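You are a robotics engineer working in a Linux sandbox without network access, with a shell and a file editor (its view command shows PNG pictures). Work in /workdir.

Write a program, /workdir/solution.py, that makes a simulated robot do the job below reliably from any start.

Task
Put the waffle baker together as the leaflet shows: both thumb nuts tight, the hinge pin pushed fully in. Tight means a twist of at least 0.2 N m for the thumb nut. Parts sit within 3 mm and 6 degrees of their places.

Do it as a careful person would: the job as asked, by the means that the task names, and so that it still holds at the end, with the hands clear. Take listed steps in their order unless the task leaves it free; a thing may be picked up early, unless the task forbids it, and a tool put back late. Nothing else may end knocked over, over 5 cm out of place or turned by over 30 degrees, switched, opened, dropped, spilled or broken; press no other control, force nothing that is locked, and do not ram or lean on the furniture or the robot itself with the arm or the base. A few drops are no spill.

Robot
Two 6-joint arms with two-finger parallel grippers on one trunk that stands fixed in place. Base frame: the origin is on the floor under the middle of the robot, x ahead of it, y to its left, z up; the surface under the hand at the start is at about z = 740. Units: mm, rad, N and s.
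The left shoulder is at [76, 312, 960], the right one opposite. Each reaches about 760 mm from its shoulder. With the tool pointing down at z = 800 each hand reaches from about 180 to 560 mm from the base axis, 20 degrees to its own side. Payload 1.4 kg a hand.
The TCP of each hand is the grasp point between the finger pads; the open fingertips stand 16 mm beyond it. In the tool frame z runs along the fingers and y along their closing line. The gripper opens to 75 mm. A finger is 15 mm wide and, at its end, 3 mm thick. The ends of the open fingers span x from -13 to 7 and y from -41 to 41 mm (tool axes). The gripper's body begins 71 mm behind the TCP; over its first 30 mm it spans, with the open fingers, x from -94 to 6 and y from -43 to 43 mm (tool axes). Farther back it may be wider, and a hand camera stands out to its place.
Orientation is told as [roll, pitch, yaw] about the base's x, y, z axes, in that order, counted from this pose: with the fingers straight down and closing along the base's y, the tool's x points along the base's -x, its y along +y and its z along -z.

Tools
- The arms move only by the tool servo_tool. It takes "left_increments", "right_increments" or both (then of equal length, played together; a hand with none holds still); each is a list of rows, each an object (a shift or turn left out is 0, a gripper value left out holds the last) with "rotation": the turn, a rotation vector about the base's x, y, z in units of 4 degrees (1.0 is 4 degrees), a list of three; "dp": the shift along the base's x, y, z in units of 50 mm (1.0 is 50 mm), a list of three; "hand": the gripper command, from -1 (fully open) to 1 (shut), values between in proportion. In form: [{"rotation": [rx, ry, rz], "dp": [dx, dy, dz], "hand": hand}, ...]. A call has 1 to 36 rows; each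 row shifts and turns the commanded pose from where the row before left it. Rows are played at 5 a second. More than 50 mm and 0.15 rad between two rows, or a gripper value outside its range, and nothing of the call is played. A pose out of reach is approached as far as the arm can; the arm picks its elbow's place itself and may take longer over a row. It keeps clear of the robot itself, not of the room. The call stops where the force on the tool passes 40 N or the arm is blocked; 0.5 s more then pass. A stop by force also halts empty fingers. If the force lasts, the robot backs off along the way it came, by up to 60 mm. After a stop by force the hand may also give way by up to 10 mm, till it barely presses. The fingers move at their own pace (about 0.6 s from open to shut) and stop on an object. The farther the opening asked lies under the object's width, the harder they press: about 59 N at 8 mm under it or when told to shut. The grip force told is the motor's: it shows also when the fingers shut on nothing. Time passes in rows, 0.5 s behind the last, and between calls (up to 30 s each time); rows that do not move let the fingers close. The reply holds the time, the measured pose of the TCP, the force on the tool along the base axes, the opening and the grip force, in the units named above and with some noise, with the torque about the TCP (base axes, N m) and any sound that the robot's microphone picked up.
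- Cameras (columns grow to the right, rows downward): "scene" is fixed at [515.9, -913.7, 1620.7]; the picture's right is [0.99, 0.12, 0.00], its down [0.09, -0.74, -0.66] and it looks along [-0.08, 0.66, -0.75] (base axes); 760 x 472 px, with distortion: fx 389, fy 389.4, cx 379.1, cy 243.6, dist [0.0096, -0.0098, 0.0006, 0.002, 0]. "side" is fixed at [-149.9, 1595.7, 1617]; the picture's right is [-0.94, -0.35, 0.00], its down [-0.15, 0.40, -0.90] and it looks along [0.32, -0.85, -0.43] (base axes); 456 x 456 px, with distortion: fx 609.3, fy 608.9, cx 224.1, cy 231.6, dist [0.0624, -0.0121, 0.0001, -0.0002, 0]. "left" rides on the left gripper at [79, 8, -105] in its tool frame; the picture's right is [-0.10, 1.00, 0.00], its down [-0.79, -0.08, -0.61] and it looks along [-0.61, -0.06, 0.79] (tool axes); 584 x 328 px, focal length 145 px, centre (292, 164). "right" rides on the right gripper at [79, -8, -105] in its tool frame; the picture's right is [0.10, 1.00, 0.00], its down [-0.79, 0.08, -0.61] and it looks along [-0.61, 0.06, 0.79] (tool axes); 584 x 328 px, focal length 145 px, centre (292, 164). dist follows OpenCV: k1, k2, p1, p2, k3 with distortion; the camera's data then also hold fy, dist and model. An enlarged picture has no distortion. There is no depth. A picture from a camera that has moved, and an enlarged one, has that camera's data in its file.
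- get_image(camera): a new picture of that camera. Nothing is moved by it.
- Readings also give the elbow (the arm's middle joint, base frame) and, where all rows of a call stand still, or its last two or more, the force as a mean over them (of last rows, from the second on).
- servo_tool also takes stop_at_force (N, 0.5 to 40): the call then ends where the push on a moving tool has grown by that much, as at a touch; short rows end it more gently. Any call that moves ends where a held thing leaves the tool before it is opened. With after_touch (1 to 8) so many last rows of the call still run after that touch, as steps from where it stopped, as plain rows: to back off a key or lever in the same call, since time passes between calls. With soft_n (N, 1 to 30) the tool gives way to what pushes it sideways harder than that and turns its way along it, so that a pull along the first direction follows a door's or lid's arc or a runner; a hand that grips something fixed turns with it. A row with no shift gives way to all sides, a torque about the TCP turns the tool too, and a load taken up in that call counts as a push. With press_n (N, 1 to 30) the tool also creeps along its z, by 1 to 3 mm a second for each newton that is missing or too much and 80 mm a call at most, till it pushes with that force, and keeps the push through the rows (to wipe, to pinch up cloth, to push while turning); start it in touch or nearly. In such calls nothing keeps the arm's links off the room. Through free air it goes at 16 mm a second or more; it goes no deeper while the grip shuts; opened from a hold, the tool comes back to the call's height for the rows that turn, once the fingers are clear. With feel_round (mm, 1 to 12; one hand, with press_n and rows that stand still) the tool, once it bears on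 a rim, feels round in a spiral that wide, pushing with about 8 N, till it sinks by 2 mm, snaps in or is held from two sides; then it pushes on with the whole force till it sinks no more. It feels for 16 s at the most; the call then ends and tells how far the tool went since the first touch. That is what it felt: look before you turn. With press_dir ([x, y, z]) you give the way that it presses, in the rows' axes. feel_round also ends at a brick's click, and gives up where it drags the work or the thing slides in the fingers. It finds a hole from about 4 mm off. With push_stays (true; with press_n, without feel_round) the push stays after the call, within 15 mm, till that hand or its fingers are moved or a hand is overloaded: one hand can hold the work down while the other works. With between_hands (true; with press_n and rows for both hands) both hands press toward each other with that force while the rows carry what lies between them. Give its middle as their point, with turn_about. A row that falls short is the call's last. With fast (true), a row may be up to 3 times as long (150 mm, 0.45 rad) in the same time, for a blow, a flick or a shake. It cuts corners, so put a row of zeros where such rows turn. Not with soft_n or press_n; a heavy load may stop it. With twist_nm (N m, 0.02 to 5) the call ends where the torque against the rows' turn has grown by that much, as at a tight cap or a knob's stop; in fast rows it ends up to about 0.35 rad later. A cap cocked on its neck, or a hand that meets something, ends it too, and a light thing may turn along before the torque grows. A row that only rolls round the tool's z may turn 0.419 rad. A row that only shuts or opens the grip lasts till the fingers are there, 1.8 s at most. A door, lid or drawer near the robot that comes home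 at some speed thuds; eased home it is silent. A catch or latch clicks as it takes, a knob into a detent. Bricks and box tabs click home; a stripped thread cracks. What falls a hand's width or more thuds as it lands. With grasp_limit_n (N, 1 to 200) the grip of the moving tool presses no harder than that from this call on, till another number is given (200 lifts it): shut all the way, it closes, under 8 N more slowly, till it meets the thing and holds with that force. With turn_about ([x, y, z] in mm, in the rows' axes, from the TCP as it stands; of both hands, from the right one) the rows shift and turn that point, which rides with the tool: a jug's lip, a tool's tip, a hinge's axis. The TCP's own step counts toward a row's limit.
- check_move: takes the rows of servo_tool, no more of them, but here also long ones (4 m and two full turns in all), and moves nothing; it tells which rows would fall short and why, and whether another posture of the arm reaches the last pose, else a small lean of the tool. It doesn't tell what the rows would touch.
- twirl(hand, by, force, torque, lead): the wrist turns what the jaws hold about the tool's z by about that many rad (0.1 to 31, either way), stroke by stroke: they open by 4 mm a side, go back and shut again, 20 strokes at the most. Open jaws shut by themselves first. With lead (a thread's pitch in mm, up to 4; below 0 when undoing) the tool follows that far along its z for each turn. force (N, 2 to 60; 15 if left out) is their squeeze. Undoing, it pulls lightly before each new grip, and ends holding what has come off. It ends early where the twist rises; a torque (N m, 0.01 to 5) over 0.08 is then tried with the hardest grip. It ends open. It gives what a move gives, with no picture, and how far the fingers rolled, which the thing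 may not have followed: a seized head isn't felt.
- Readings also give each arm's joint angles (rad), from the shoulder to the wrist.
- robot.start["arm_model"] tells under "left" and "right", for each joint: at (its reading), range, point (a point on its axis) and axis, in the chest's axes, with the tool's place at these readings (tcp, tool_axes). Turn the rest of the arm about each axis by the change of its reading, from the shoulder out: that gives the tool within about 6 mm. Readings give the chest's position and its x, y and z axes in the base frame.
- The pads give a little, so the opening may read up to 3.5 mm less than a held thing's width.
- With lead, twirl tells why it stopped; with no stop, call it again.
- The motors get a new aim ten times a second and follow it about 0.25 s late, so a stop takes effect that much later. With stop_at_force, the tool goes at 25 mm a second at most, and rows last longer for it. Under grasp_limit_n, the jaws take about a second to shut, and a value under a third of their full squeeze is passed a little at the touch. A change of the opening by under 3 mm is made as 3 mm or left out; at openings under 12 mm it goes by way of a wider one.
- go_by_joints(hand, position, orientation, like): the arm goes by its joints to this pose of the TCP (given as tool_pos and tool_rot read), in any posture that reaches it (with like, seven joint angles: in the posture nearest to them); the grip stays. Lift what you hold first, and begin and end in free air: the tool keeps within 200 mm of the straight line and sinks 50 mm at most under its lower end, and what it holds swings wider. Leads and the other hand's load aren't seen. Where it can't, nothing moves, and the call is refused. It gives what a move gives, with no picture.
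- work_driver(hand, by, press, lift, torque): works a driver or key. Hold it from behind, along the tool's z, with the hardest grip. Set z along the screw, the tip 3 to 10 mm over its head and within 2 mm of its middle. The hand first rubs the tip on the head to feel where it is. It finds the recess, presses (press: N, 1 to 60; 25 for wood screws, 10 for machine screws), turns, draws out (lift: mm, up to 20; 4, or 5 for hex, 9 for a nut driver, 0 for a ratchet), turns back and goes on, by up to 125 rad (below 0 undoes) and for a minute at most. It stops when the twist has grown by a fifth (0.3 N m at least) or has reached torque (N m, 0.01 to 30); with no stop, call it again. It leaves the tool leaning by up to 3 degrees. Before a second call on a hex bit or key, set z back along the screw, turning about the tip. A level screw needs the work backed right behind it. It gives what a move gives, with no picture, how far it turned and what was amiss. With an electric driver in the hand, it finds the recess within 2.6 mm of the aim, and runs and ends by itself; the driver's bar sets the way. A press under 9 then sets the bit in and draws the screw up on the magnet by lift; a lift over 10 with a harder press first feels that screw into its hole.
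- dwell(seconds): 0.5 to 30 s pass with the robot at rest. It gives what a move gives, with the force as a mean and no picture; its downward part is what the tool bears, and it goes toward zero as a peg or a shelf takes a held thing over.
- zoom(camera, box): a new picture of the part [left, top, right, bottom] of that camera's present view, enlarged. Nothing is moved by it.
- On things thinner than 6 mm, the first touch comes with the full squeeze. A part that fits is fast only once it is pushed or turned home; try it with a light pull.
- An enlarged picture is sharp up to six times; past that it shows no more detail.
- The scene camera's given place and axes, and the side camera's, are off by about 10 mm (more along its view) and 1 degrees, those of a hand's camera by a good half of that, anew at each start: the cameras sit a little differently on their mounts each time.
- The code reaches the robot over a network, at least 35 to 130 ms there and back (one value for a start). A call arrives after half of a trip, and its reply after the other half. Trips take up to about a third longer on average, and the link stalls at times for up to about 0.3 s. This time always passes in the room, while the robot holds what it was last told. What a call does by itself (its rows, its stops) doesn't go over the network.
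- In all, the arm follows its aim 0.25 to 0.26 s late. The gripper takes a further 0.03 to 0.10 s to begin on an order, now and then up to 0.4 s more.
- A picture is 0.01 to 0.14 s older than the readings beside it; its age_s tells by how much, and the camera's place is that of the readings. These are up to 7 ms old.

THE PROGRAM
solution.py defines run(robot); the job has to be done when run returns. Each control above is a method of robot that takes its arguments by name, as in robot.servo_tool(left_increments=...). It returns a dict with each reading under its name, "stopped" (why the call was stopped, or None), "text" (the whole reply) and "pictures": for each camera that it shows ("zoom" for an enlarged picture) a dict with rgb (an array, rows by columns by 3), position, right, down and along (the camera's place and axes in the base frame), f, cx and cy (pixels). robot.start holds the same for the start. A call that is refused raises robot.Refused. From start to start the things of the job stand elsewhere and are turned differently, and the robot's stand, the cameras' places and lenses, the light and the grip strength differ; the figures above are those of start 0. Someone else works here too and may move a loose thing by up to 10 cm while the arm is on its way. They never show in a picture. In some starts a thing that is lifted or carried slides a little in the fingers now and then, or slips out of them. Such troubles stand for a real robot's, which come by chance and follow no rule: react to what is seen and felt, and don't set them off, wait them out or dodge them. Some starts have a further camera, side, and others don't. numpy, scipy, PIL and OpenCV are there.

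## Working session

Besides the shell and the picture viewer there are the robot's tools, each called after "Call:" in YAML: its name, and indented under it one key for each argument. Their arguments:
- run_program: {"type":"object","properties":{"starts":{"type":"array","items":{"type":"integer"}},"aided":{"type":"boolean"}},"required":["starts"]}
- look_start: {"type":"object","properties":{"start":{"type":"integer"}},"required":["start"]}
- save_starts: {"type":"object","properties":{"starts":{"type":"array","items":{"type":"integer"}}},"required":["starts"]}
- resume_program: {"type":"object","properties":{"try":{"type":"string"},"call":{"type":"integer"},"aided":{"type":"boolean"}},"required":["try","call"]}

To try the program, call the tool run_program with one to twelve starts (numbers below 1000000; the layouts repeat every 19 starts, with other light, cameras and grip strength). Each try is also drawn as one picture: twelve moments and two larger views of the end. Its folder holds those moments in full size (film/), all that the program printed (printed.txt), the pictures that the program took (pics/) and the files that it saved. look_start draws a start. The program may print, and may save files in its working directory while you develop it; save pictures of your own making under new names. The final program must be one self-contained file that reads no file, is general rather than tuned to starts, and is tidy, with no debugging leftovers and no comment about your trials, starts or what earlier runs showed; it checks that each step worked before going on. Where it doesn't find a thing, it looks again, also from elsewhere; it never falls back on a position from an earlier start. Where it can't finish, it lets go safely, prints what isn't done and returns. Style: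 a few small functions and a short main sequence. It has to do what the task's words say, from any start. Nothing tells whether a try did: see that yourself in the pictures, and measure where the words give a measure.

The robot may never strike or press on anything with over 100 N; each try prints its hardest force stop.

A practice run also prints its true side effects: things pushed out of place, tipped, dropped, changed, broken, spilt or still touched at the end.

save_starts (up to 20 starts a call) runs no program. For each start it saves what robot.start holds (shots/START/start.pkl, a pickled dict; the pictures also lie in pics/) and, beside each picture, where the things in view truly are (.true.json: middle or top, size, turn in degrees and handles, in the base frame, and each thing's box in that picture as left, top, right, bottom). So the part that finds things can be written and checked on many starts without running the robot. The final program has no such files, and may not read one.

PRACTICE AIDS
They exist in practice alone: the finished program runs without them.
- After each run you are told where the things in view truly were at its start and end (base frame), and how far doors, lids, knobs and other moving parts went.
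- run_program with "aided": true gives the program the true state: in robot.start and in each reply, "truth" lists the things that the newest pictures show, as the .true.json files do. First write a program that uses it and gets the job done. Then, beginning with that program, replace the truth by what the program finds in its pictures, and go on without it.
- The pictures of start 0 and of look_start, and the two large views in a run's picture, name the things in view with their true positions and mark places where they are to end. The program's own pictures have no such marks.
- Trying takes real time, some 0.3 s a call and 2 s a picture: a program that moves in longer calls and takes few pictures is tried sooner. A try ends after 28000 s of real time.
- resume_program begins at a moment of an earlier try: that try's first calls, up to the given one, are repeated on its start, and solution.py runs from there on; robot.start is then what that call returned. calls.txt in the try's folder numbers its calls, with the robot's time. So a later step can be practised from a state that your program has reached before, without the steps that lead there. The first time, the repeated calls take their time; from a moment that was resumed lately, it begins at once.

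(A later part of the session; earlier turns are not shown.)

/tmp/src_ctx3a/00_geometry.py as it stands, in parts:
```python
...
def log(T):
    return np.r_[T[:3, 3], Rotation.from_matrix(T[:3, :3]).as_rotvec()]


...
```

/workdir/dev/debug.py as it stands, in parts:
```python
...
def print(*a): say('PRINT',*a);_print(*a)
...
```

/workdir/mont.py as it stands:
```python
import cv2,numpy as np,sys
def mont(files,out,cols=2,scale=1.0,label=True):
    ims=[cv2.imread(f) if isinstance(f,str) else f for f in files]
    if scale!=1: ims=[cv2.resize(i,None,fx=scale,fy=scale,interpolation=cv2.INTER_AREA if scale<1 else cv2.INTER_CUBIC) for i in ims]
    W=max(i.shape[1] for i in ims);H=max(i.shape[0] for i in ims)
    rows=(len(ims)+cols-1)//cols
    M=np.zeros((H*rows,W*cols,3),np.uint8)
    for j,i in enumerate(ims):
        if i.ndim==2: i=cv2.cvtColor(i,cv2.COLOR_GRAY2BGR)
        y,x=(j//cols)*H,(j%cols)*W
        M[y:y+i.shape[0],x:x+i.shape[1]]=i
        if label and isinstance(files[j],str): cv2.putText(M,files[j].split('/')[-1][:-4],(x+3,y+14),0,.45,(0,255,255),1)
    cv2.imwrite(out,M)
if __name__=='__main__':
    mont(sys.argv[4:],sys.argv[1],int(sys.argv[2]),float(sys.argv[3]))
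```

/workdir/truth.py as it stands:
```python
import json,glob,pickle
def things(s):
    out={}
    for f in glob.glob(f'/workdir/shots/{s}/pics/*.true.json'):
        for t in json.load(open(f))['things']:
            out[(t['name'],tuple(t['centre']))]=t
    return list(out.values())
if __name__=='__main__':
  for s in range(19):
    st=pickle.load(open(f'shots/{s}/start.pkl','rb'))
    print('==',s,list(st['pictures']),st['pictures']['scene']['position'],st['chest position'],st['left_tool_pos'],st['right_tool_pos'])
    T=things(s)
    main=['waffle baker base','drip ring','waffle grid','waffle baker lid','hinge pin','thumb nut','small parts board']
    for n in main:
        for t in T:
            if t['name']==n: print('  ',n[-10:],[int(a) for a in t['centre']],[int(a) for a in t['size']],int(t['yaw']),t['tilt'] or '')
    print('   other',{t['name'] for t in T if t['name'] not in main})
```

Call:
run_program:
  starts: [20,21,22,24,25,26,28,31]
  aided: true

```text
start 20: the program ran to its end; ended at 215 s after 146 calls; force stops 0; side effects: none; picture: runs/026_start20/film.png
truly, at the start (base frame, mm): waffle baker base middle [562.0, 92.0, 784.0], turned -84.0 degrees; drip ring middle [468.0, 320.0, 750.0], turned -81.0 degrees; waffle grid middle [576.0, -355.0, 749.0], turned 23.0 degrees; waffle baker lid middle [521.0, -133.0, 770.0], turned 91.0 degrees; hinge pin middle [534.0, 486.0, 747.0], turned 115.0 degrees; thumb nut middle [451.0, 492.0, 757.0], turned -172.0 degrees; thumb nut middle [299.0, 570.0, 749.0], turned 100.0 degrees; small parts board middle [401.0, 502.0, 748.0], turned -86.0 degrees; letter l tile middle [493.0, -645.0, 775.0], turned -86.0 degrees; letter f tile middle [563.0, -639.0, 775.0],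 turned -86.0 degrees; letter l tile middle [498.0, -701.0, 775.0], turned -86.0 degrees; letter h tile middle [567.0, -695.0, 775.0], turned -86.0 degrees
truly, at the end (base frame, mm): waffle baker base middle [562.0, 92.0, 784.0], turned -84.0 degrees; drip ring middle [576.0, 94.0, 772.0], turned -29.0 degrees; waffle grid middle [283.0, -78.0, 749.0], turned -180.0 degrees; waffle baker lid middle [521.0, -133.0, 770.0], turned 91.0 degrees; hinge pin middle [534.0, 486.0, 747.0], turned 115.0 degrees; thumb nut middle [451.0, 492.0, 757.0], turned -172.0 degrees; thumb nut middle [299.0, 570.0, 749.0], turned 100.0 degrees; letter l tile middle [493.0, -645.0, 775.0], turned -86.0 degrees; letter f tile middle [563.0, -639.0, 775.0], turned -86.0 degrees; letter l tile middle [498.0, -701.0, 775.0], turned -86.0 degrees; letter h tile middle [567.0, -695.0, 775.0], turned -86.0 degrees; letter a tile middle [633.0, -634.0, 775.0], turned -86.0 degrees; letter m tile middle [502.0, -756.0, 775.0], turned -86.0 degrees; tile holder middle [567.0, -695.0, 749.0], turned -86.0 degrees
Mishap: the fingers have missed the grid.
EXC 6, in _raise_linalgerror_nonposdef
    raise LinAlgError("Matrix is not positive definite")
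numpy.linalg.LinAlgError: Matrix is not positive definite

start 21: the program ran to its end; ended at 1461 s after 785 calls; force stops 3, the hardest at 40 N; side effects: none; picture: runs/026_start21/film.png
truly, at the start (base frame, mm): waffle baker base middle [501.0, 76.0, 784.0], turned -89.0 degrees; drip ring middle [471.0, 313.0, 750.0], turned -89.0 degrees; waffle grid middle [666.0, -379.0, 749.0], turned 93.0 degrees; waffle baker lid middle [547.0, -153.0, 770.0], turned -93.0 degrees; hinge pin middle [430.0, 504.0, 755.0], turned -82.0 degrees; thumb nut middle [199.0, 314.0, 749.0], turned -15.0 degrees; thumb nut middle [593.0, 228.0, 749.0], turned -3.0 degrees; letter l tile middle [438.0, -650.0, 775.0], turned -89.0 degrees; small parts board middle [449.0, 503.0, 748.0], turned -98.0 degrees; letter f tile middle [508.0, -648.0, 775.0], turned -89.0 degrees; letter l tile middle [439.0, -706.0, 775.0], turned -89.0 degrees; letter h tile middle [509.0, -704.0, 775.0], turned -89.0 degrees; letter a tile middle [578.0, -647.0, 775.0], turned -89.0 degrees; letter m tile middle [440.0, -762.0, 775.0], turned -89.0 degrees; tile holder middle [509.0, -704.0, 749.0], turned -89.0 degrees
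truly, at the end (base frame, mm): waffle baker base middle [453.0, 35.0, 784.0], turned -113.0 degrees; drip ring middle [467.0, 29.0, 772.0], turned 174.0 degrees; waffle grid middle [469.0, 29.0, 799.0], turned 67.0 degrees; waffle baker lid middle [484.0, 23.0, 833.0], turned -113.0 degrees; hinge pin middle [548.0, -30.0, 817.0], turned -114.0 degrees; thumb nut middle [507.0, 121.0, 809.0], turned 145.0 degrees; thumb nut middle [429.0, -63.0, 809.0], turned -71.0 degrees; small parts board middle [449.0, 503.0, 748.0], turned -98.0 degrees; letter l tile middle [438.0, -650.0, 775.0], turned -89.0 degrees; letter f tile middle [508.0, -648.0, 775.0], turned -89.0 degrees; letter l tile middle [439.0, -706.0, 775.0], turned -89.0 degrees; letter h tile middle [509.0, -704.0, 775.0], turned -89.0 degrees; letter a tile middle [578.0, -647.0, 775.0], turned -89.0 degrees; letter m tile middle [440.0, -762.0, 775.0], turned -89.0 degrees; tile holder middle [509.0, -704.0, 749.0], turned -89.0 degrees; letter e tile middle [579.0, -703.0, 775.0], turned -89.0 degrees
Mishap: the lid does not sit.
Mishap: the fingers have missed the pin.
Mishap: the pin is not fully in.
Mishap: the right hand was stopped on its way.
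Mishap: the right hand was stopped on its way.
Mishap: the right hand was stopped on its way.
Mishap: the right hand was stopped on its way.
Mishap: the right hand was stopped on its way.
Mishap: the right hand was stopped on its way.
Mishap: the base is not to be seen.
Mishap: the pin is not where it was.
Mishap: the pin is not where it was.
Mishap: the pin is not where it was.
Giving up, as the pin could not be fitted. Not done: hinge pin.

start 22: the program ran to its end; ended at 1456 s after 746 calls; force stops 0; side effects: none; picture: runs/026_start22/film.png
truly, at the start (base frame, mm): waffle baker base middle [536.0, 68.0, 784.0], turned -80.0 degrees; drip ring middle [385.0, 305.0, 750.0], turned -84.0 degrees; waffle grid middle [495.0, -383.0, 749.0], turned -177.0 degrees; waffle baker lid middle [453.0, -169.0, 770.0], turned -88.0 degrees; hinge pin middle [502.0, 498.0, 747.0], turned 22.0 degrees; thumb nut middle [527.0, 240.0, 749.0], turned 180.0 degrees; thumb nut middle [654.0, 265.0, 749.0], turned 78.0 degrees; small parts board middle [422.0, 516.0, 748.0], turned -107.0 degrees; letter l tile middle [455.0, -672.0, 775.0], turned -87.0 degrees; letter f tile middle [525.0, -668.0, 775.0], turned -87.0 degrees; letter l tile middle [458.0, -728.0, 775.0], turned -87.0 degrees; letter h tile middle [528.0, -724.0, 775.0], turned -87.0 degrees; letter a tile middle [595.0, -664.0, 775.0], turned -87.0 degrees; letter m tile middle [462.0, -784.0, 775.0], turned -87.0 degrees; tile holder middle [528.0, -724.0, 749.0], turned -87.0 degrees
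truly, at the end (base frame, mm): waffle baker base middle [536.0, 68.0, 784.0], turned -80.0 degrees; drip ring middle [552.0, 71.0, 772.0], turned 167.0 degrees; waffle grid middle [553.0, 71.0, 799.0], turned -80.0 degrees; waffle baker lid middle [569.0, 73.0, 833.0], turned -80.0 degrees; hinge pin middle [666.0, 27.0, 801.0], turned 76.0 degrees; thumb nut middle [535.0, 169.0, 809.0], turned 97.0 degrees; thumb nut middle [569.0, -28.0, 809.0], turned -1.0 degrees; letter l tile middle [455.0, -672.0, 775.0], turned -87.0 degrees; small parts board middle [422.0, 517.0, 748.0], turned -107.0 degrees; letter f tile middle [525.0, -668.0, 775.0], turned -87.0 degrees; letter l tile middle [458.0, -728.0, 775.0], turned -87.0 degrees; letter h tile middle [528.0, -724.0, 775.0], turned -87.0 degrees; letter a tile middle [595.0, -664.0, 775.0], turned -87.0 degrees; letter m tile middle [462.0, -784.0, 775.0], turned -87.0 degrees
Mishap: the ring is not where it was.
Mishap: the ring has not gone in.
Mishap: the nut is not where it was.
Mishap: the pin does not sit.
Mishap: the fingers have missed the pin.
Mishap: the pin is not where it was.
Mishap: the pin is not where it was.
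Mishap: the pin is out of reach.
Mishap: the pin is not where it was.
Mishap: the pin is not where it was.
EXC 6, in _raise_linalgerror_nonposdef
    raise LinAlgError("Matrix is not positive definite")
numpy.linalg.LinAlgError: Matrix is not positive definite

start 24: the program ran to its end; ended at 1228 s after 808 calls; force stops 8, the hardest at 41 N; side effects: none; picture: runs/026_start24/film.png
truly, at the start (base frame, mm): waffle baker base middle [507.0, -148.0, 784.0], turned -97.0 degrees; drip ring middle [532.0, 79.0, 750.0], turned -99.0 degrees; waffle grid middle [363.0, -572.0, 749.0], turned -169.0 degrees; waffle baker lid middle [478.0, -359.0, 770.0], turned -97.0 degrees; hinge pin middle [601.0, 252.0, 747.0], turned -92.0 degrees; thumb nut middle [320.0, 114.0, 749.0], turned 23.0 degrees; thumb nut middle [347.0, 181.0, 749.0], turned 8.0 degrees; small parts board middle [504.0, 290.0, 748.0], turned -96.0 degrees; letter l tile middle [356.0, -855.0, 775.0], turned -96.0 degrees
truly, at the end (base frame, mm): waffle baker base middle [450.0, -179.0, 784.0], turned -120.0 degrees; drip ring middle [464.0, -187.0, 772.0], turned -180.0 degrees; waffle grid middle [465.0, -186.0, 799.0], turned -120.0 degrees; waffle baker lid middle [480.0, -195.0, 833.0], turned -120.0 degrees; hinge pin middle [543.0, -245.0, 817.0], turned -120.0 degrees; thumb nut middle [414.0, -274.0, 809.0], turned -80.0 degrees; thumb nut middle [514.0, -100.0, 809.0], turned -73.0 degrees; small parts board middle [504.0, 290.0, 748.0], turned -96.0 degrees
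Mishap: the ring does not sit.
Mishap: the nut is not where it was.
Mishap: the pin has not gone in.
Mishap: the pin does not sit.
Mishap: the right hand was stopped on its way.
Mishap: the right hand was stopped on its way.
Mishap: the right hand was stopped on its way.
Mishap: the right hand was stopped on its way.
Mishap: the right hand was stopped on its way.
Mishap: the base is not to be seen.
Mishap: the right hand was stopped on its way.
Mishap: the right hand was stopped on its way.
Mishap: the right hand was stopped on its way.
Mishap: the right hand was stopped on its way.
Mishap: the pin is not where it was.
Giving up, as the pin could not be fitted. Not done: hinge pin.

start 25: the program ran to its end; ended at 741 s after 429 calls; force stops 0; side effects: none; picture: runs/026_start25/film.png
truly, at the start (base frame, mm): waffle baker base middle [521.0, -85.0, 784.0], turned -94.0 degrees; drip ring middle [487.0, 142.0, 750.0], turned -93.0 degrees; waffle grid middle [421.0, -554.0, 749.0], turned 160.0 degrees; waffle baker lid middle [437.0, -314.0, 770.0], turned 89.0 degrees; hinge pin middle [407.0, 357.0, 747.0], turned -102.0 degrees; thumb nut middle [283.0, 258.0, 749.0], turned 17.0 degrees; thumb nut middle [580.0, 275.0, 749.0], turned -72.0 degrees; small parts board middle [473.0, 337.0, 748.0], turned -93.0 degrees; letter l tile middle [380.0, -815.0, 775.0], turned -93.0 degrees
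truly, at the end (base frame, mm): waffle baker base middle [521.0, -85.0, 784.0], turned -94.0 degrees; drip ring middle [537.0, -86.0, 772.0], turned -131.0 degrees; waffle grid middle [537.0, -86.0, 799.0], turned -94.0 degrees; waffle baker lid middle [359.0, -283.0, 770.0], turned 89.0 degrees; hinge pin middle [407.0, 357.0, 747.0], turned -102.0 degrees; thumb nut middle [163.0, 339.0, 749.0], turned 82.0 degrees; thumb nut middle [544.0, 14.0, 809.0], turned -116.0 degrees; small parts board middle [473.0, 337.0, 748.0], turned -93.0 degrees
Mishap: the left hand was stopped on its way.
Mishap: the nut is not where it was.
Mishap: the right hand was stopped on its way.
Giving up, as the nut could not be found. Not done: right thumb nut, lid, hinge pin.

start 26: the program ran to its end; ended at 208 s after 152 calls; force stops 0; side effects: none; picture: runs/026_start26/film.png
truly, at the start (base frame, mm): waffle baker base middle [528.0, 38.0, 784.0], turned -99.0 degrees; drip ring middle [499.0, 276.0, 750.0], turned -96.0 degrees; waffle grid middle [420.0, -373.0, 749.0], turned 177.0 degrees; waffle baker lid middle [474.0, -189.0, 770.0], turned -95.0 degrees; hinge pin middle [397.0, 416.0, 747.0], turned -176.0 degrees; thumb nut middle [285.0, 314.0, 749.0], turned -68.0 degrees; thumb nut middle [637.0, 445.0, 749.0], turned 152.0 degrees; letter l tile middle [376.0, -681.0, 775.0], turned -95.0 degrees; small parts board middle [500.0, 467.0, 748.0], turned -95.0 degrees; letter f tile middle [445.0, -687.0, 775.0], turned -95.0 degrees; letter l tile middle [371.0, -737.0, 775.0], turned -95.0 degrees; letter a tile middle [515.0, -693.0, 775.0], turned -95.0 degrees; letter h tile middle [441.0, -743.0, 775.0], turned -95.0 degrees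; tile holder middle [441.0, -743.0, 749.0], turned -95.0 degrees; letter m tile middle [366.0, -793.0, 775.0], turned -95.0 degrees; letter e tile middle [510.0, -749.0, 775.0], turned -95.0 degrees
truly, at the end (base frame, mm): waffle baker base middle [528.0, 38.0, 784.0], turned -99.0 degrees; drip ring middle [545.0, 34.0, 772.0], turned -151.0 degrees; waffle grid middle [420.0, -373.0, 749.0], turned 177.0 degrees; waffle baker lid middle [474.0, -189.0, 770.0], turned -95.0 degrees; hinge pin middle [397.0, 416.0, 747.0], turned -176.0 degrees; thumb nut middle [285.0, 314.0, 749.0], turned -68.0 degrees; thumb nut middle [637.0, 445.0, 749.0], turned 152.0 degrees; letter l tile middle [376.0, -681.0, 775.0], turned -95.0 degrees; letter f tile middle [445.0, -687.0, 775.0], turned -95.0 degrees; small parts board middle [500.0, 467.0, 748.0], turned -95.0 degrees; letter a tile middle [515.0, -693.0, 775.0], turned -95.0 degrees; letter l tile middle [371.0, -737.0, 775.0], turned -95.0 degrees; letter h tile middle [441.0, -743.0, 775.0], turned -95.0 degrees; tile holder middle [441.0, -743.0, 749.0], turned -95.0 degrees; letter e tile middle [510.0, -749.0, 775.0], turned -95.0 degrees; letter m tile middle [366.0, -793.0, 775.0], turned -95.0 degrees
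Mishap: the ring is not where it was.
Mishap: the ring does not sit.
EXC 6, in _raise_linalgerror_nonposdef
    raise LinAlgError("Matrix is not positive definite")
numpy.linalg.LinAlgError: Matrix is not positive definite

start 28: the program ran to its end; ended at 1284 s after 701 calls; force stops 3, the hardest at 40 N; side effects: none; picture: runs/026_start28/film.png
truly, at the start (base frame, mm): waffle baker base middle [507.0, -142.0, 784.0], turned -105.0 degrees; drip ring middle [511.0, 97.0, 750.0], turned -96.0 degrees; waffle grid middle [504.0, -613.0, 749.0], turned 171.0 degrees; waffle baker lid middle [418.0, -377.0, 770.0], turned -92.0 degrees; hinge pin middle [517.0, 337.0, 747.0], turned -34.0 degrees; thumb nut middle [649.0, 171.0, 749.0], turned -88.0 degrees; thumb nut middle [274.0, 53.0, 749.0], turned -130.0 degrees; small parts board middle [433.0, 320.0, 748.0], turned -91.0 degrees
truly, at the end (base frame, mm): waffle baker base middle [471.0, -158.0, 784.0], turned -118.0 degrees; drip ring middle [484.0, -165.0, 772.0], turned -174.0 degrees; waffle grid middle [486.0, -166.0, 799.0], turned -118.0 degrees; waffle baker lid middle [501.0, -174.0, 833.0], turned -118.0 degrees; hinge pin middle [566.0, -223.0, 818.0], turned -118.0 degrees; thumb nut middle [533.0, -77.0, 809.0], turned 168.0 degrees; thumb nut middle [438.0, -253.0, 809.0], turned 120.0 degrees; small parts board middle [432.0, 320.0, 748.0], turned -91.0 degrees
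Mishap: the nut is not where it was.
Mishap: the pin is not fully in.
Mishap: the right hand was stopped on its way.
Mishap: the right hand was stopped on its way.
Mishap: the right hand was stopped on its way.
Mishap: the right hand was stopped on its way.
Mishap: the pin is not fully in.
Mishap: the pin is not fully in.
Mishap: the pin is not fully in.
Mishap: the pin has slipped.
Mishap: the right hand was stopped on its way.
Mishap: the pin has slipped.
Mishap: the right hand was stopped on its way.
Giving up, as the pin could not be fitted. Not done: hinge pin.

start 31: the program ran to its end; ended at 1362 s after 750 calls; force stops 0; side effects: none; picture: runs/026_start31/film.png
truly, at the start (base frame, mm): waffle baker base middle [517.0, 33.0, 784.0], turned -95.0 degrees; drip ring middle [555.0, 295.0, 750.0], turned -91.0 degrees; waffle grid middle [551.0, -504.0, 749.0], turned 137.0 degrees; waffle baker lid middle [570.0, -242.0, 770.0], turned -72.0 degrees; hinge pin middle [587.0, 604.0, 748.0], turned -82.0 degrees; thumb nut middle [338.0, 482.0, 749.0], turned -119.0 degrees; thumb nut middle [317.0, 212.0, 749.0], turned -132.0 degrees; small parts board middle [547.0, 515.0, 748.0], turned -96.0 degrees
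truly, at the end (base frame, mm): waffle baker base middle [512.0, 28.0, 784.0], turned -98.0 degrees; drip ring middle [528.0, 24.0, 772.0], turned -99.0 degrees; waffle grid middle [529.0, 26.0, 799.0], turned -98.0 degrees; waffle baker lid middle [544.0, 24.0, 833.0], turned -98.0 degrees; hinge pin middle [623.0, 2.0, 817.0], turned -98.0 degrees; thumb nut middle [542.0, 125.0, 809.0], turned -132.0 degrees; thumb nut middle [514.0, -74.0, 809.0], turned -174.0 degrees; small parts board middle [547.0, 515.0, 748.0], turned -96.0 degrees; letter l tile middle [462.0, -692.0, 775.0], turned -89.0 degrees; letter f tile middle [532.0, -691.0, 775.0], turned -89.0 degrees; letter l tile middle [463.0, -748.0, 775.0], turned -89.0 degrees
Mishap: the pin is not fully in.
Mishap: the pin is not fully in.
Mishap: the pin is not fully in.
Mishap: the pin is not fully in.
Mishap: the pin is not fully in.
Mishap: the pin is not fully in.
Mishap: the pin is not fully in.
Mishap: the right hand was stopped on its way.
Mishap: the pin is not fully in.
Mishap: the pin is not fully in.
The waffle baker is together.
```

```bash
cd /workdir && python3 sum.py 026 | sed 's/the right hand was stopped on its way/RSTOP/g; s/the pin is not fully in/NOTIN/g; s/<c[0-9]* row[^>]*>/!/g' | cut -c1-900
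```

```text
026_start20: | c46 RING l i10 d0.4 p2 s(0.1,1.8) | c96 GRID r <c108 the fingers have missed the grid.> | c118 GRID r ! | c139 GRID l <c146 Traceback (most recent call last):>  raise LinAlgError("Matrix is not positive definite") numpy.linalg.LinAlgError: Matrix is not positive definite [c146 cpu33 real227 pics61 clk214]
026_start21: | c95 RING l i7 d0.3 p-0 s(0.1,0.5) | c135 GRID r i11 d-0.0 p-3 s(0.2,1.6) | c187 NUT l i21 d-1.0 p-2 s(0.1,0.7) screw l20 t19 | c319 NUT l i16 d-0.0 p0 s(0.1,0.2) screw r20 t19 | c438 LID r i19 d0.3 p-8 s(0.2,3.0) <c515 the lid does not sit.> s(0.6,1.0) | c521 PIN l <c531 the fingers have missed the pin.> | c540 PIN l | c561 PIN r i8 d0.6 p4 s(0.3,1.6) h(1.3,0.1) h(1.4,0.2) h(1.7,0.2) <c628 NOTIN.> s(-0.9,5.5) | c633 PIN r ! <c648 RSTOP.> s(2.5,10.8) | c659 PIN r ! <c672 RSTOP.> s(4.5,10.0) | c687 PIN r ! <c702 RSTOP.> s(6.4,3.3) | c718 PIN r ! <c729 RSTOP.> ! <c730 RSTOP.> ! <c731 RSTOP.> <c741 the base is not to be seen.> s(10.1,66.1) | c756 PIN l <c758 the pin is not where it was.> s(10.2,67.8) | c769 PIN l <c771 the pin is not where it was.> s(9.3,69.2) | c782 PIN l <c784 the pin is not where it was.> <c784 Giving up, as the pin could not be fitted. Not done: hinge pin.
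026_start22: | c39 RING l <c41 the ring is not where it was.> | c50 RING l i3 d48.0 p4 <c85 the ring has not gone in.> | c102 RING l i9 d0.1 p1 s(0.2,0.4) | c147 GRID r i22 d0.3 p-7 s(0.2,1.2) | c232 NUT l i14 d0.3 p3 s(0.2,0.1) screw l21 t19 | c346 NUT l <c348 the nut is not where it was.> | c357 NUT l i8 d0.2 p-0 s(0.1,0.1) screw r18 t21 | c457 LID r | c475 LID l i12 d0.5 p-1 s(0.7,1.7) | c531 PIN l | c550 PIN r i8 d-0.8 p1 s(1.3,16.8) <c592 the pin does not sit.> s(0.3,17.5) | c598 PIN r <c607 the fingers have missed the pin.> s(24.2,60.3) | c619 PIN r <c621 the pin is not where it was.> s(-3.9,10.9) | c634 PIN r <c637 the pin is not where it was.> s(11.1,44.4) <c647 the pin is out of reach.> s(12.0,14.4) | c657 PIN r <c659 the pin is not where it was.> s(-4.0,11.6) | c672 PIN r <c675 the pin is not where it was.> <c746 Traceback (most recent call last):>  raise LinAlgError("Matrix is
026_start24: | c41 RING r i5 d-0.4 p7 s(0.1,5.0) <c78 the ring does not sit.> s(0.7,4.9) | c86 RING r i7 d0.2 p1 s(0.0,1.4) | c127 GRID r i9 d-0.0 p-1 s(0.0,0.9) | c173 NUT r <c176 the nut is not where it was.> | c186 NUT r i8 d0.2 p0 s(0.4,0.2) screw r21 t18 | c280 NUT r i7 d0.2 p2 s(0.0,0.2) screw r21 t18 | c370 LID r i34 d1.1 p3 s(1.2,0.8) | c491 PIN l | c513 PIN r i30 d64.0 p0 ! i10 d67.5 p0 <c653 the pin has not gone in.> | c671 PIN r i13 d3.1 p21 <c732 the pin does not sit.> s(0.3,4.8) | c738 PIN r ! <c750 RSTOP.> ! <c751 RSTOP.> ! <c752 RSTOP.> ! <c753 RSTOP.> ! <c754 RSTOP.> <c764 the base is not to be seen.> s(1.8,2.9) | c779 PIN r ! <c793 RSTOP.> ! <c794 RSTOP.> ! <c795 RSTOP.> ! <c796 RSTOP.> s(15.6,93.6) | c805 PIN r <c807 the pin is not where it was.> <c807 Giving up, as the pin could not be fitted. Not done: hinge pin.> [c808 cpu188 real1500 pics380 clk1227]
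026_start25: | c44 RING l ! <c56 the left hand was stopped on its way.> | c66 RING r i10 d0.2 p2 s(0.1,0.4) | c117 GRID r i16 d0.1 p-2 s(0.1,0.3) | c185 NUT l i10 d0.1 p0 s(0.0,0.3) screw l20 t19 | c286 NUT l <c288 the nut is not where it was.> | c312 NUT r ! <c327 RSTOP.> <c428 Giving up, as the nut could not be found. Not done: right thumb nut, lid, hinge pin.> [c429 cpu71 real692 pics187 clk741]
026_start26: | c45 RING l <c47 the ring is not where it was.> | c56 RING l i6 d0.2 p10 s(0.0,2.9) <c92 the ring does not sit.> s(0.7,3.4) | c100 RING l i8 d0.0 p1 s(0.3,1.1) | c145 GRID r <c152 Traceback (most recent call last):>  raise LinAlgError("Matrix is not positive definite") numpy.linalg.LinAlgError: Matrix is not positive definite [c152 cpu30 real233 pics73 clk207]
026_start28: | c45 RING r i5 d-0.2 p5 s(0.0,2.5) | c82 GRID r i11 d0.1 p-1 s(0.1,0.6) | c135 NUT l i16 d0.1 p1 s(0.1,0.4) screw r21 t18 | c254 NUT l <c257 the nut is not where it was.> | c283 NUT r i9 d0.2 p3 s(0.0,0.3) screw r21 t18 | c380 LID r i9 d0.3 p-4 s(0.3,0.3) | c426 PIN l | c447 PIN r i8 d0.8 p3 s(2.5,1.1) h(1.5,0.1) h(1.8,0.2) h(1.8,0.2) <c515 NOTIN.> s(2.0,3.0) | c520 PIN r ! <c533 RSTOP.> ! <c534 RSTOP.> ! <c535 RSTOP.> s(2.3,3.1) | c552 PIN r ! <c564 RSTOP.> s(4.0,1.1) h(1.3,0.1) h(1.2,0.2) h(1.2,0.1) <c601 NOTIN.> s(1.5,2.5) h(1.1,0.1) h(1.2,0.2) h(1.6,0.2) <c630 NOTIN.> s(1.8,2.4) h(1.2,0.2) h(1.2,0.2) h(1.7,0.2) <c659 NOTIN.> s(1.8,4.5) | c664 PIN r <c675 the pin has slipped.> ! <c676 RSTOP.> s(4.9,4.9) | c685 PIN r <c697 the pin has slipped.> ! <c698 RSTOP.> <c698 Giving up, as the pin could not be fitted. Not done: hinge pin.> [c701 cpu150 real1327 pics275 clk1283]
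026_start31: | c46 RING l i8 d-0.1 p0 s(0.1,1.0) | c87 GRID r i10 d0.1 p-3 s(0.1,1.4) | c136 NUT l i8 d0.3 p1 s(0.4,0.2) screw l21 t18 | c230 NUT r i11 d0.2 p-0 s(0.2,0.2) screw r20 t19 | c332 LID r i12 d0.4 p-6 s(0.1,2.0) | c387 PIN l | c406 PIN r i8 d0.2 p5 s(0.3,1.6) h(1.3,0.1) h(1.5,0.2) h(1.6,0.2) <c473 NOTIN.> s(1.6,2.6) h(1.3,0.1) h(1.6,0.2) h(1.6,0.2) <c501 NOTIN.> s(1.6,2.7) h(1.5,0.2) h(1.6,0.2) h(1.3,0.1) <c529 NOTIN.> s(1.3,2.5) h(1.4,0.1) h(1.6,0.2) h(1.6,0.2) <c559 NOTIN.> s(1.5,2.7) h(1.4,0.1) h(1.6,0.1) h(1.4,0.1) <c587 NOTIN.> s(1.3,2.5) h(1.3,0.1) h(1.6,0.2) h(1.6,0.2) <c615 NOTIN.> s(1.4,2.6) h(1.4,0.1) h(1.6,0.2) h(1.7,0.2) <c644 NOTIN.> s(1.4,4.1) | c650 PIN r ! <c663 RSTOP.> s(2.7,0.6) h(1.3,0.2) h(1.5,0.1) h(1.5,0.1) <c701 NOTIN.> s(1.3,1.8) h(1.3,0.1) h(1.4,0.1) h(1.5,0.2) <c728 NOTIN.> s(1.5,2.5) h(1.6,0.1) h(0.9,0.2) <c749 together.> [c750 cpu133 real1347 pics28
```

```bash
cd /workdir && n=$(grep -n 'SITS pin' runs/026_start31/log.txt | head -1 | cut -d: -f1); sed -n "$((n-14)),$((n+45))p" runs/026_start31/log.txt | grep -v ' ring \| grid \| nut ' | cut -c1-150
```

```text
c451 o203 r base q0.31 n75 inn [3 -1.8 0.3 0 -0.1 -0.4] at [533.3 32.1 740 0 0.1 -5.2] err [0.4 0.5 0.5] tilt 0
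c451 o203 r pin q0.56 n67 inn [-3.8 -0.8 3.8 0.2 0.4 0.5] at [97.2 -39.8 78.7 -39.7 1.1 89.5] err [0.4 -1.5 0.9] tilt 45
c451 o203 r lid q0.34 n67 inn [-0.2 0.6 -0.4 0.1 0 0.1] at [0.8 1.1 63.1 0 0 -0.7] err [0.3 0.4 0.6] tilt 0
c452 o204 l base q0.54 n61 inn [-0.8 0.3 0.9 0.1 0 0] at [533.3 32.1 740 0 0.1 -5.2] err [0.4 0.5 0.5] tilt 0
c452 o204 l pin q0.43 n39 inn [3.3 0.8 2.9 0.1 -1 -0.5] at [97.6 -38.2 77.6 -39.7 0.6 89.6] err [0.9 0.1 0.1] tilt 45
c452 o204 l lid q0.49 n91 inn [-0.3 0.1 0.2 -0.1 0 0] at [0.8 1.1 63.1 0 0 -0.7] err [0.3 0.4 0.6] tilt 0
c452 SITS pin 0.27 1.65
c455 o205 r base q0.37 n65 inn [-0.3 1.3 -1.1 0 0 0.2] at [533.3 32.2 740 0 0.1 -5.1] err [0.4 0.6 0.5] tilt 0
c455 o205 r lid q0.38 n71 inn [-0.2 -0.5 0 0.1 -0.1 0.1] at [0.8 1.1 63.1 0 0 -0.7] err [0.2 0.5 0.6] tilt 0
c455 o205 r pin q0.51 n68 inn [-7.1 -1.8 1.8 0.3 -0.4 0.5] at [97.6 -38.2 77.6 -39.5 0.6 89.8] err [0.7 0.2 0.1] tilt 45
c458 PUSHED [1.9 -1.6 -3.7 -153.7 40.7 -162.4] [-4.7 -4.8 -0.2]
c460 o206 r base q0.41 n75 inn [0.4 1.5 0.5 0.2 -0.1 0] at [533.3 32.1 740 0 0.1 -5.2] err [0.4 0.5 0.5] tilt 0
c460 o206 r lid q0.41 n77 inn [-0.1 -0.2 0 0.2 -0.2 0.1] at [0.8 1.1 63.1 0 0 -0.7] err [0.2 0.4 0.6] tilt 0
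c460 o206 r pin q0.52 n68 inn [-6.6 -0.5 2.6 0 0.8 0.3] at [97.3 -39.2 78.3 0 0.1 90] err [0.3 -1.9 1.1] tilt 45
c460 HOME 1.32 0.12
c462 o207 r base q0.34 n70 inn [-1.2 0.4 -1 -0.1 0.2 0.1] at [533.3 32.1 740 0 0.1 -5.1] err [0.4 0.5 0.5] tilt 0
c462 o207 r lid q0.36 n72 inn [-0.2 -0.1 0.1 0.2 -0.1 0.1] at [0.8 1.1 63.1 0 -0.1 -0.7] err [0.2 0.4 0.6] tilt 0
c462 o207 r pin q0.50 n68 inn [-5.3 -0.3 1.8 0 0.6 0.3] at [97.4 -39.4 78.3 0 0.1 90.1] err [0.4 -2 1] tilt 45
c465 PUSHED [5.4 -1.2 -7.7 -155.9 38.7 -165.8] [-11.6 -13 4.3]
c467 o208 r base q0.41 n74 inn [1.3 1 0.4 0.1 -0.1 -0.1] at [533.3 32.1 740 0 0.1 -5.1] err [0.5 0.5 0.5] tilt 0
c467 o208 r lid q0.43 n74 inn [-0.1 -0.3 0.1 0.1 -0.1 0.1] at [0.7 1.1 63.1 0 -0.1 -0.7] err [0.2 0.4 0.6] tilt 0
c467 o208 r pin q0.48 n68 inn [-6.4 0.6 2.7 0.1 0.9 -0.7] at [97 -39.4 78.3 0 0.1 89.9] err [0 -1.1 1.1] tilt 45
c467 HOME 1.54 0.19
c469 o209 r base q0.33 n67 inn [-1.1 0.5 -0.7 -0.1 0.1 0.1] at [533.3 32.1 740 0 0.1 -5.2] err [0.4 0.5 0.5] tilt 0
c469 o209 r lid q0.34 n70 inn [-0.2 0.3 -0.2 0.1 -0.1 0.1] at [0.7 1.1 63.1 0 -0.1 -0.7] err [0.2 0.4 0.6] tilt 0
c469 o209 r pin q0.48 n67 inn [-5.4 0.4 1.8 0.2 0.6 -0.5] at [96.9 -39.7 78.3 0 0.1 89.9] err [-0.1 -1.3 1.1] tilt 45
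c471 PUSHED [7.1 -2.9 -9.1 -157.7 35.6 -169.2] [-10.5 -21.7 14.6]
c473 o210 r base q0.43 n73 inn [1.4 0.6 0 0.1 -0.2 -0.1] at [533.3 32.1 740 0 0.1 -5.2] err [0.4 0.5 0.5] tilt 0
c473 o210 r lid q0.39 n80 inn [-0.1 -0.6 0.1 0.1 -0.2 0.1] at [0.7 1.1 63.1 0 -0.1 -0.7] err [0.2 0.4 0.6] tilt 0
c473 o210 r pin q0.45 n68 inn [-6.3 0.5 2.6 0.1 0.8 -0.8] at [97 -39.5 78.3 0 0.1 89.9] err [0 -1.2 1.1] tilt 45
```

```bash
cd /workdir && R=runs/026_start31; python3 mont.py v/m.png 2 1.2 $R/o201.jpg $R/o202.jpg $R/o203.jpg $R/o204.jpg $R/o205.jpg $R/o206.jpg; python3 -c "
from truth import things
for s in (0,3,15):
  print([t for t in things(s) if t['name']=='hinge pin'])"
```

```text
[{'name': 'hinge pin', 'centre': [375.0, 512.0, 747.0], 'size': [78.0, 17.0, 17.0], 'yaw': -6.0, 'tilt': 5, 'foot_top_z': [735.0, 758.0], 'box': [302, 133, 311, 161]}]
[{'name': 'hinge pin', 'centre': [502.0, 498.0, 747.0], 'size': [78.0, 17.0, 17.0], 'yaw': 22.0, 'tilt': 45, 'foot_top_z': [732.0, 762.0], 'box': [386, 145, 396, 168]}]
[{'name': 'hinge pin', 'centre': [539.0, 346.0, 747.0], 'size': [78.0, 17.0, 17.0], 'yaw': -137.0, 'tilt': 90, 'foot_top_z': [735.0, 758.0], 'box': [264, 181, 277, 188]}]
```

View /workdir/v/m.png

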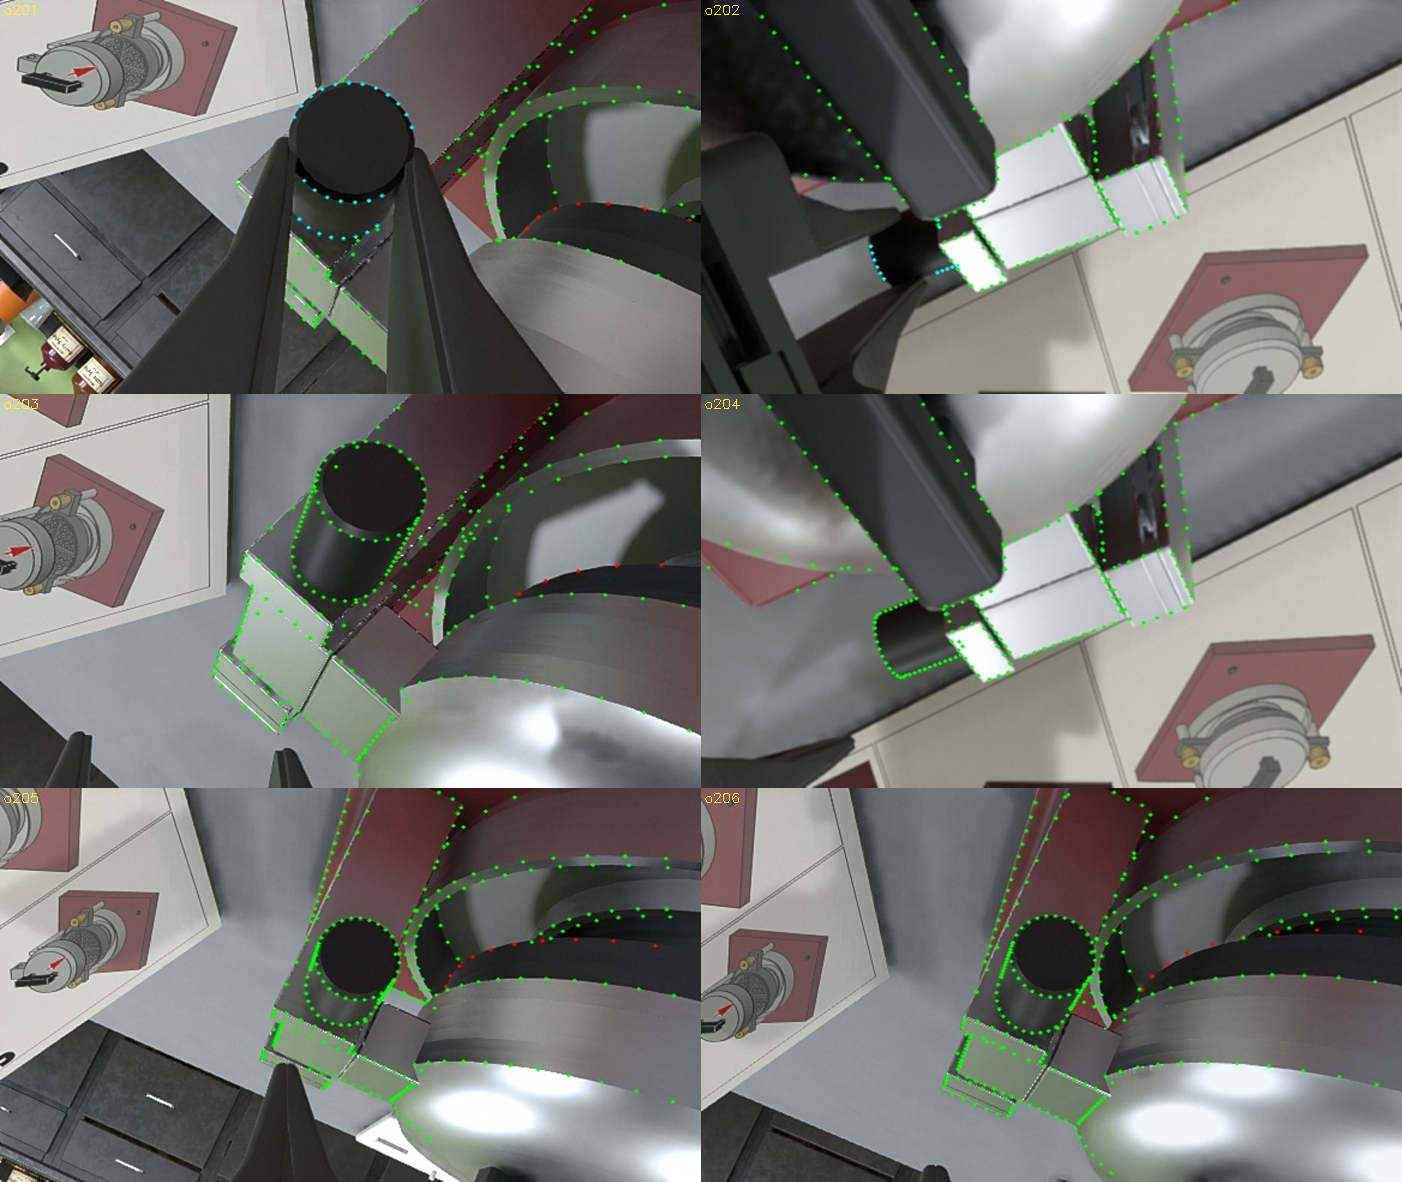

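```bash
cd /workdir && cat > lg.sh <<'E'
#!/bin/sh
# lg.sh RUN FROM TO [exclude regex]
awk -v a=$2 -v b=$3 '{n=substr($1,2)+0} n>=a&&n<=b' /workdir/runs/$1/log.txt | grep -Ev " (TEXT|${4:-zzz})[ *]" | sed 's/ tilt / t/' | cut -c1-140
E
chmod +x lg.sh; ./lg.sh 026_start24 60 78 base; echo; ./lg.sh 026_start22 50 85 base; echo; ./lg.sh 026_start20 96 139 'base|ring|lid'
```

```text
c61 o26 r ring* q0.54 n283 inn [-0.1 0.1 -0.1 0 0.1 0.9] at [20.8 0.3 83.5 3.3 -3.6 -44.2] err [-0.5 -4.6 0.4] t5
c62 o27 l ring* q0.49 n171 inn [0.2 0.2 -0.3 0 0.2 0.6] at [21 0.4 83.3 3.3 -3.5 -43.6] err [-0.5 -4.4 0.2] t5
c62 INS 0 d 61.30 miss 22.86 pressed 4.09 [-1.5 0.8 4.5]
c64 o28 r ring* WIDE q0.55 n255 inn [0.8 0.1 7.9 4.2 -4.2 0] at [21 1.4 76.6 7.5 -7.9 -44.3] err [-1.6 -3.9 0.4] t11
c65 o29 l ring* q0.49 n220 inn [0.9 0 -0.5 0.1 0.1 2.7] at [21.1 1.4 76.4 7.2 -8.2 -41.6] err [-1.5 -4 0.2] t11
c65 INS 1 d 54.41 miss 26.62 pressed 7.37 [-1.4 -1 4.5]
c67 o30 r ring* WIDE q0.50 n206 inn [-2 -2 -10.9 -8.2 4.7 0.1] at [-1.4 -0.7 33.3 -6.6 3.5 -44.9] err [-0.9 -4.2 0.2] t7
c68 o31 l ring* q0.48 n146 inn [0.2 0.4 -0.1 0.1 0.1 -0.6] at [-1.1 -0.5 33.2 -6.5 3.5 -45.5] err [-0.6 -4.1 0.1] t7
c68 INS 2 d 11.17 miss 2.02 pressed 1.16 [-1.1 -1.5 0.7]
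c70 o32 r ring* q0.52 n193 inn [0 -0.2 1.1 0.1 -0.7 1.5] at [-1.3 -0.5 25 -2.4 1 -43.4] err [-0.9 -3.9 0] t2
c71 o33 l ring* q0.47 n175 inn [0.2 -0.1 0.4 0.3 -0.1 0.7] at [-1.4 -0.6 25.3 -2.2 1 -42.8] err [-1 -4.1 0.3] t2
c71 INS 3 d 3.29 miss 4.80 pressed 3.63 [5.7 1.7 -1.1]
c73 o34 r ring* q0.50 n193 inn [0.1 0.1 1.3 0.5 -0.7 0.3] at [-1.1 0.7 20.9 -0.5 0.1 -43.2] err [-1 -3.9 -1.1] t0
c74 o35 l ring* q0.45 n175 inn [0 -0.3 1 0.5 -0.1 0.7] at [-1.2 0.5 21.6 -0.2 0.1 -42.5] err [-1.2 -4.2 -0.4] t0
c74 INS 4 d -0.42 miss 4.99 pressed 4.02 [1.3 0.6 4]
c77 o36 r ring q0.49 n244 inn [0.4 -0.9 0.1 0.4 0.3 0] at [0.6 -0.1 23.2 0.3 0.1 -42.5] err [0.5 -5.1 1.2] t0
c78 o37 l ring q0.48 n196 inn [-0.1 -0.3 -0.2 -0.1 -0.2 0] at [-1.1 0.5 22.1 0 0.1 -42.5] err [-1.1 -4.3 0] t0
c78 SITS ring 0.06 5.02
c78 PRINT Mishap: the ring does not sit.

c50 o22 l ring q0.58 n328 inn [0.7 -0.2 2.3 0.2 -0.2 0] at [-194.2 317.3 0.8 0.2 0 -10.2] err [-0.3 3.5 0.1] t0
c50 ROUTE ring left [57.9 63 20.5 0 0 -45]
c52 o23 l ring q0.57 n291 inn [0.5 -1.4 -0.5 0.4 0.1 0.1] at [-194.7 315.2 0.8 0.2 0.1 -10.1] err [-0.4 2.4 0.1] t0
c56 o24 l ring q0.53 n286 inn [0.1 -0.6 -0.4 0.1 0.1 0] at [-194.8 314.7 0.8 0.2 0.1 -10.1] err [-0.4 2.1 0] t0
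c60 DOWN [0.1 -0.5 -1 0.1 0.1 -0.1] [-2.3 0.5 2]
c61 GRIP 1.90 [0 -0.1 -0.9 -0.1 0.1 0] [-0.4 -0.3 0.1]
c63 o25 l ring* q0.53 n251 inn [1.4 -1.6 -0.6 0.2 0 0.1] at [-192.1 313.5 22.2 0.5 -0.3 -9.9] err [-0.7 2.4 0.4] t1
c63 HELD 1.90 [-1.2 1.2 1.2 -0.2 0 0]
c66 o26 l ring* WIDE q0.54 n245 inn [-0.8 -0.3 5.8 -3.1 2.3 0] at [5.2 -3.4 81.5 -4.6 2.9 89.7] err [-1.9 -0.5 0.4] t6
c70 o29 l ring* q0.53 n245 inn [0.1 0.1 -0.4 0.1 -0.3 1.9] at [5.9 -3.4 81.9 -4.7 2.9 91.5] err [0.3 0.9 0.9] t5
c71 o30 r ring* q0.39 n182 inn [0.4 -1.4 -0.8 0.2 -0.2 0.2] at [6.4 -3.4 81.5 -4.6 2.8 91.8] err [0.6 1.2 0.5] t5
c71 INS 0 d 59.45 miss 9.69 pressed 4.24 [3.9 -1.4 4.2]
c73 o31 l ring* WIDE q0.52 n223 inn [-0.6 -0.4 11.7 -7.1 3.8 0] at [7 -3.7 73.9 -9.5 5.3 91] err [0.2 1.4 -0.2] t11
c74 o32 r ring* q0.44 n233 inn [0.2 -0.4 0 0.1 -0.1 1.1] at [7.1 -3.7 73.9 -9.3 5.3 92.1] err [0.2 1.5 -0.2] t11
c74 INS 1 d 51.94 miss 11.66 pressed 4.25 [-5.3 2 5.4]
c76 o33 l ring* q0.16 n228 inn [0.1 -0.3 0.3 -0.1 -0.1 0] at [7.7 -0.8 58.6 -3.5 1.5 91.3] err [2 1.9 -11.4] t13
c77 o34 r ring* q0.07 n222 inn [-0.3 -0.1 -0.8 -0.4 0.3 0] at [7.7 -0.8 58.6 -3.5 1.5 91.3] err [2 1.9 -11.4] t13
c78 o35 l ring* WIDE q0.50 n204 inn [-1.2 0.2 11.7 -8.7 3 -0.1] at [7.1 -1.8 70.1 -12.3 4.4 90.9] err [-0.2 1.2 -0.2] t13
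c79 o36 r ring* q0.44 n266 inn [0.2 -0.4 -0.2 0.1 0 0.4] at [7.2 -1.8 70 -12.2 4.5 91.4] err [-0.1 1.2 -0.2] t13
c79 INS 2 d 47.98 miss 10.62 pressed 2.17 [-4.5 2.8 4.7]
c81 o37 l ring* q0.12 n209 inn [-0.6 0.9 0.4 0.2 -0.1 0.6] at [1.8 -2 54.8 -8.1 3.8 88.5] err [-1 1.2 22.7] t7
c82 o38 r ring* q0.02 n247 inn [0.2 0.1 1.2 0.2 0.3 -0.5] at [1.8 -2 54.8 -8.1 3.8 88.5] err [-1 1.2 22.7] t7
c83 o39 l ring* q0.12 n206 inn [-0.8 0.7 1.5 -0.4 0.3 -0.5] at [1.8 -2 54.8 -8.1 3.8 88.5] err [-1.1 1.3 22.7] t7
c84 o40 r ring* q0.01 n253 inn [0 0 1.1 -0.1 -0.3 0.1] at [1.8 -2 54.8 -8.1 3.8 88.5] err [-1.1 1.3 22.7] t7
c85 PRINT Mishap: the ring has not gone in.

c96 DONE drip ring
c96 ROUTE grid right [20.2 0 27 0 -10 180]
c99 o50 r grid q0.60 n451 inn [6.1 -6.9 -4.5 -0.7 -0.1 0.8] at [-46.3 -450.9 -0.5 -0.4 0.1 108.2] err [-6.9 -3 -0.1] t0
c103 o51 r grid q0.63 n405 inn [-0.3 0.3 -0.7 0 0.1 0] at [-46.4 -450.9 -0.6 -0.4 0.1 108.2] err [-7.1 -3 -0.1] t0
c107 DOWN [-1.8 0.5 -4.5 -0.1 0 0.2] [4.8 -0.7 5.1]
c108 GRIP 0.00 [-1 -0.3 -4.7 0.1 0.1 0.1] [3.1 -1.1 4.6]
c108 PRINT Mishap: the fingers have missed the grid.
c116 o53 r grid q0.58 n504 inn [-2.7 0.8 -0.7 0 -0.2 -0.1] at [-49.6 -448.6 -0.4 -0.3 0 107.4] err [-8.7 0 0] t0
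c118 o54 r grid q0.58 n504 inn [-1.5 -0.1 -1.3 0 -0.2 -0.1] at [-50.9 -452.4 -0.5 -0.3 0.1 107.4] err [-9.7 -4.1 0] t0
c118 ROUTE grid right [20.5 0 27.4 0 -20 180]
c120 o55 r grid q0.63 n462 inn [1.1 -1.8 -2 -0.3 -0.2 0.4] at [-50.4 -451.7 -0.6 -0.4 0 107.6] err [-9.6 -3.5 -0.1] t0
c124 o56 r grid q0.62 n425 inn [-0.9 1 0.3 -0.1 0 0] at [-51 -452 -0.6 -0.4 0 107.6] err [-10 -3.7 -0.1] t0
c128 DOWN [0.3 -0.6 0 -0.1 -0.1 0.1] [0.9 0 0.6]
c129 GRIP 3.50 [0.3 -0.7 -0.2 0.1 0.1 0] [-5.5 1.2 0]
c131 o57 r grid* q0.58 n387 inn [-0.2 0.5 -0.7 -0.1 0 0.2] at [-53.4 -451.3 18.6 0 -0.4 107.8] err [-9.3 -4.3 1.1] t1
c131 HELD 3.50 [0.6 0.3 0.6 0.2 -0.1 -0.2]
c131 STAGE [270 -70 740 0 0 -90]
c134 o58 r grid* WIDE q0.52 n392 inn [2.1 0 -3.5 0.1 -8.5 0.1] at [-314.8 -139.2 20.7 0.9 -8.8 -96.5] err [-12.4 9.8 5.5] t10
c136 STOP stopped in row 4 (right hand): the force on the tool changed by as much as was asked; the commanded pose now lies on the row's lin
c139 o59 r grid q0.59 n482 inn [0.6 1.9 2.5 0.1 0.9 -0.2] at [-314.8 -132.5 3.3 -0.1 1.3 -95.9] err [-13.3 8.9 5.2] t0
c139 ROUTE grid left [-22 0 27.4 0 -30 0]
```

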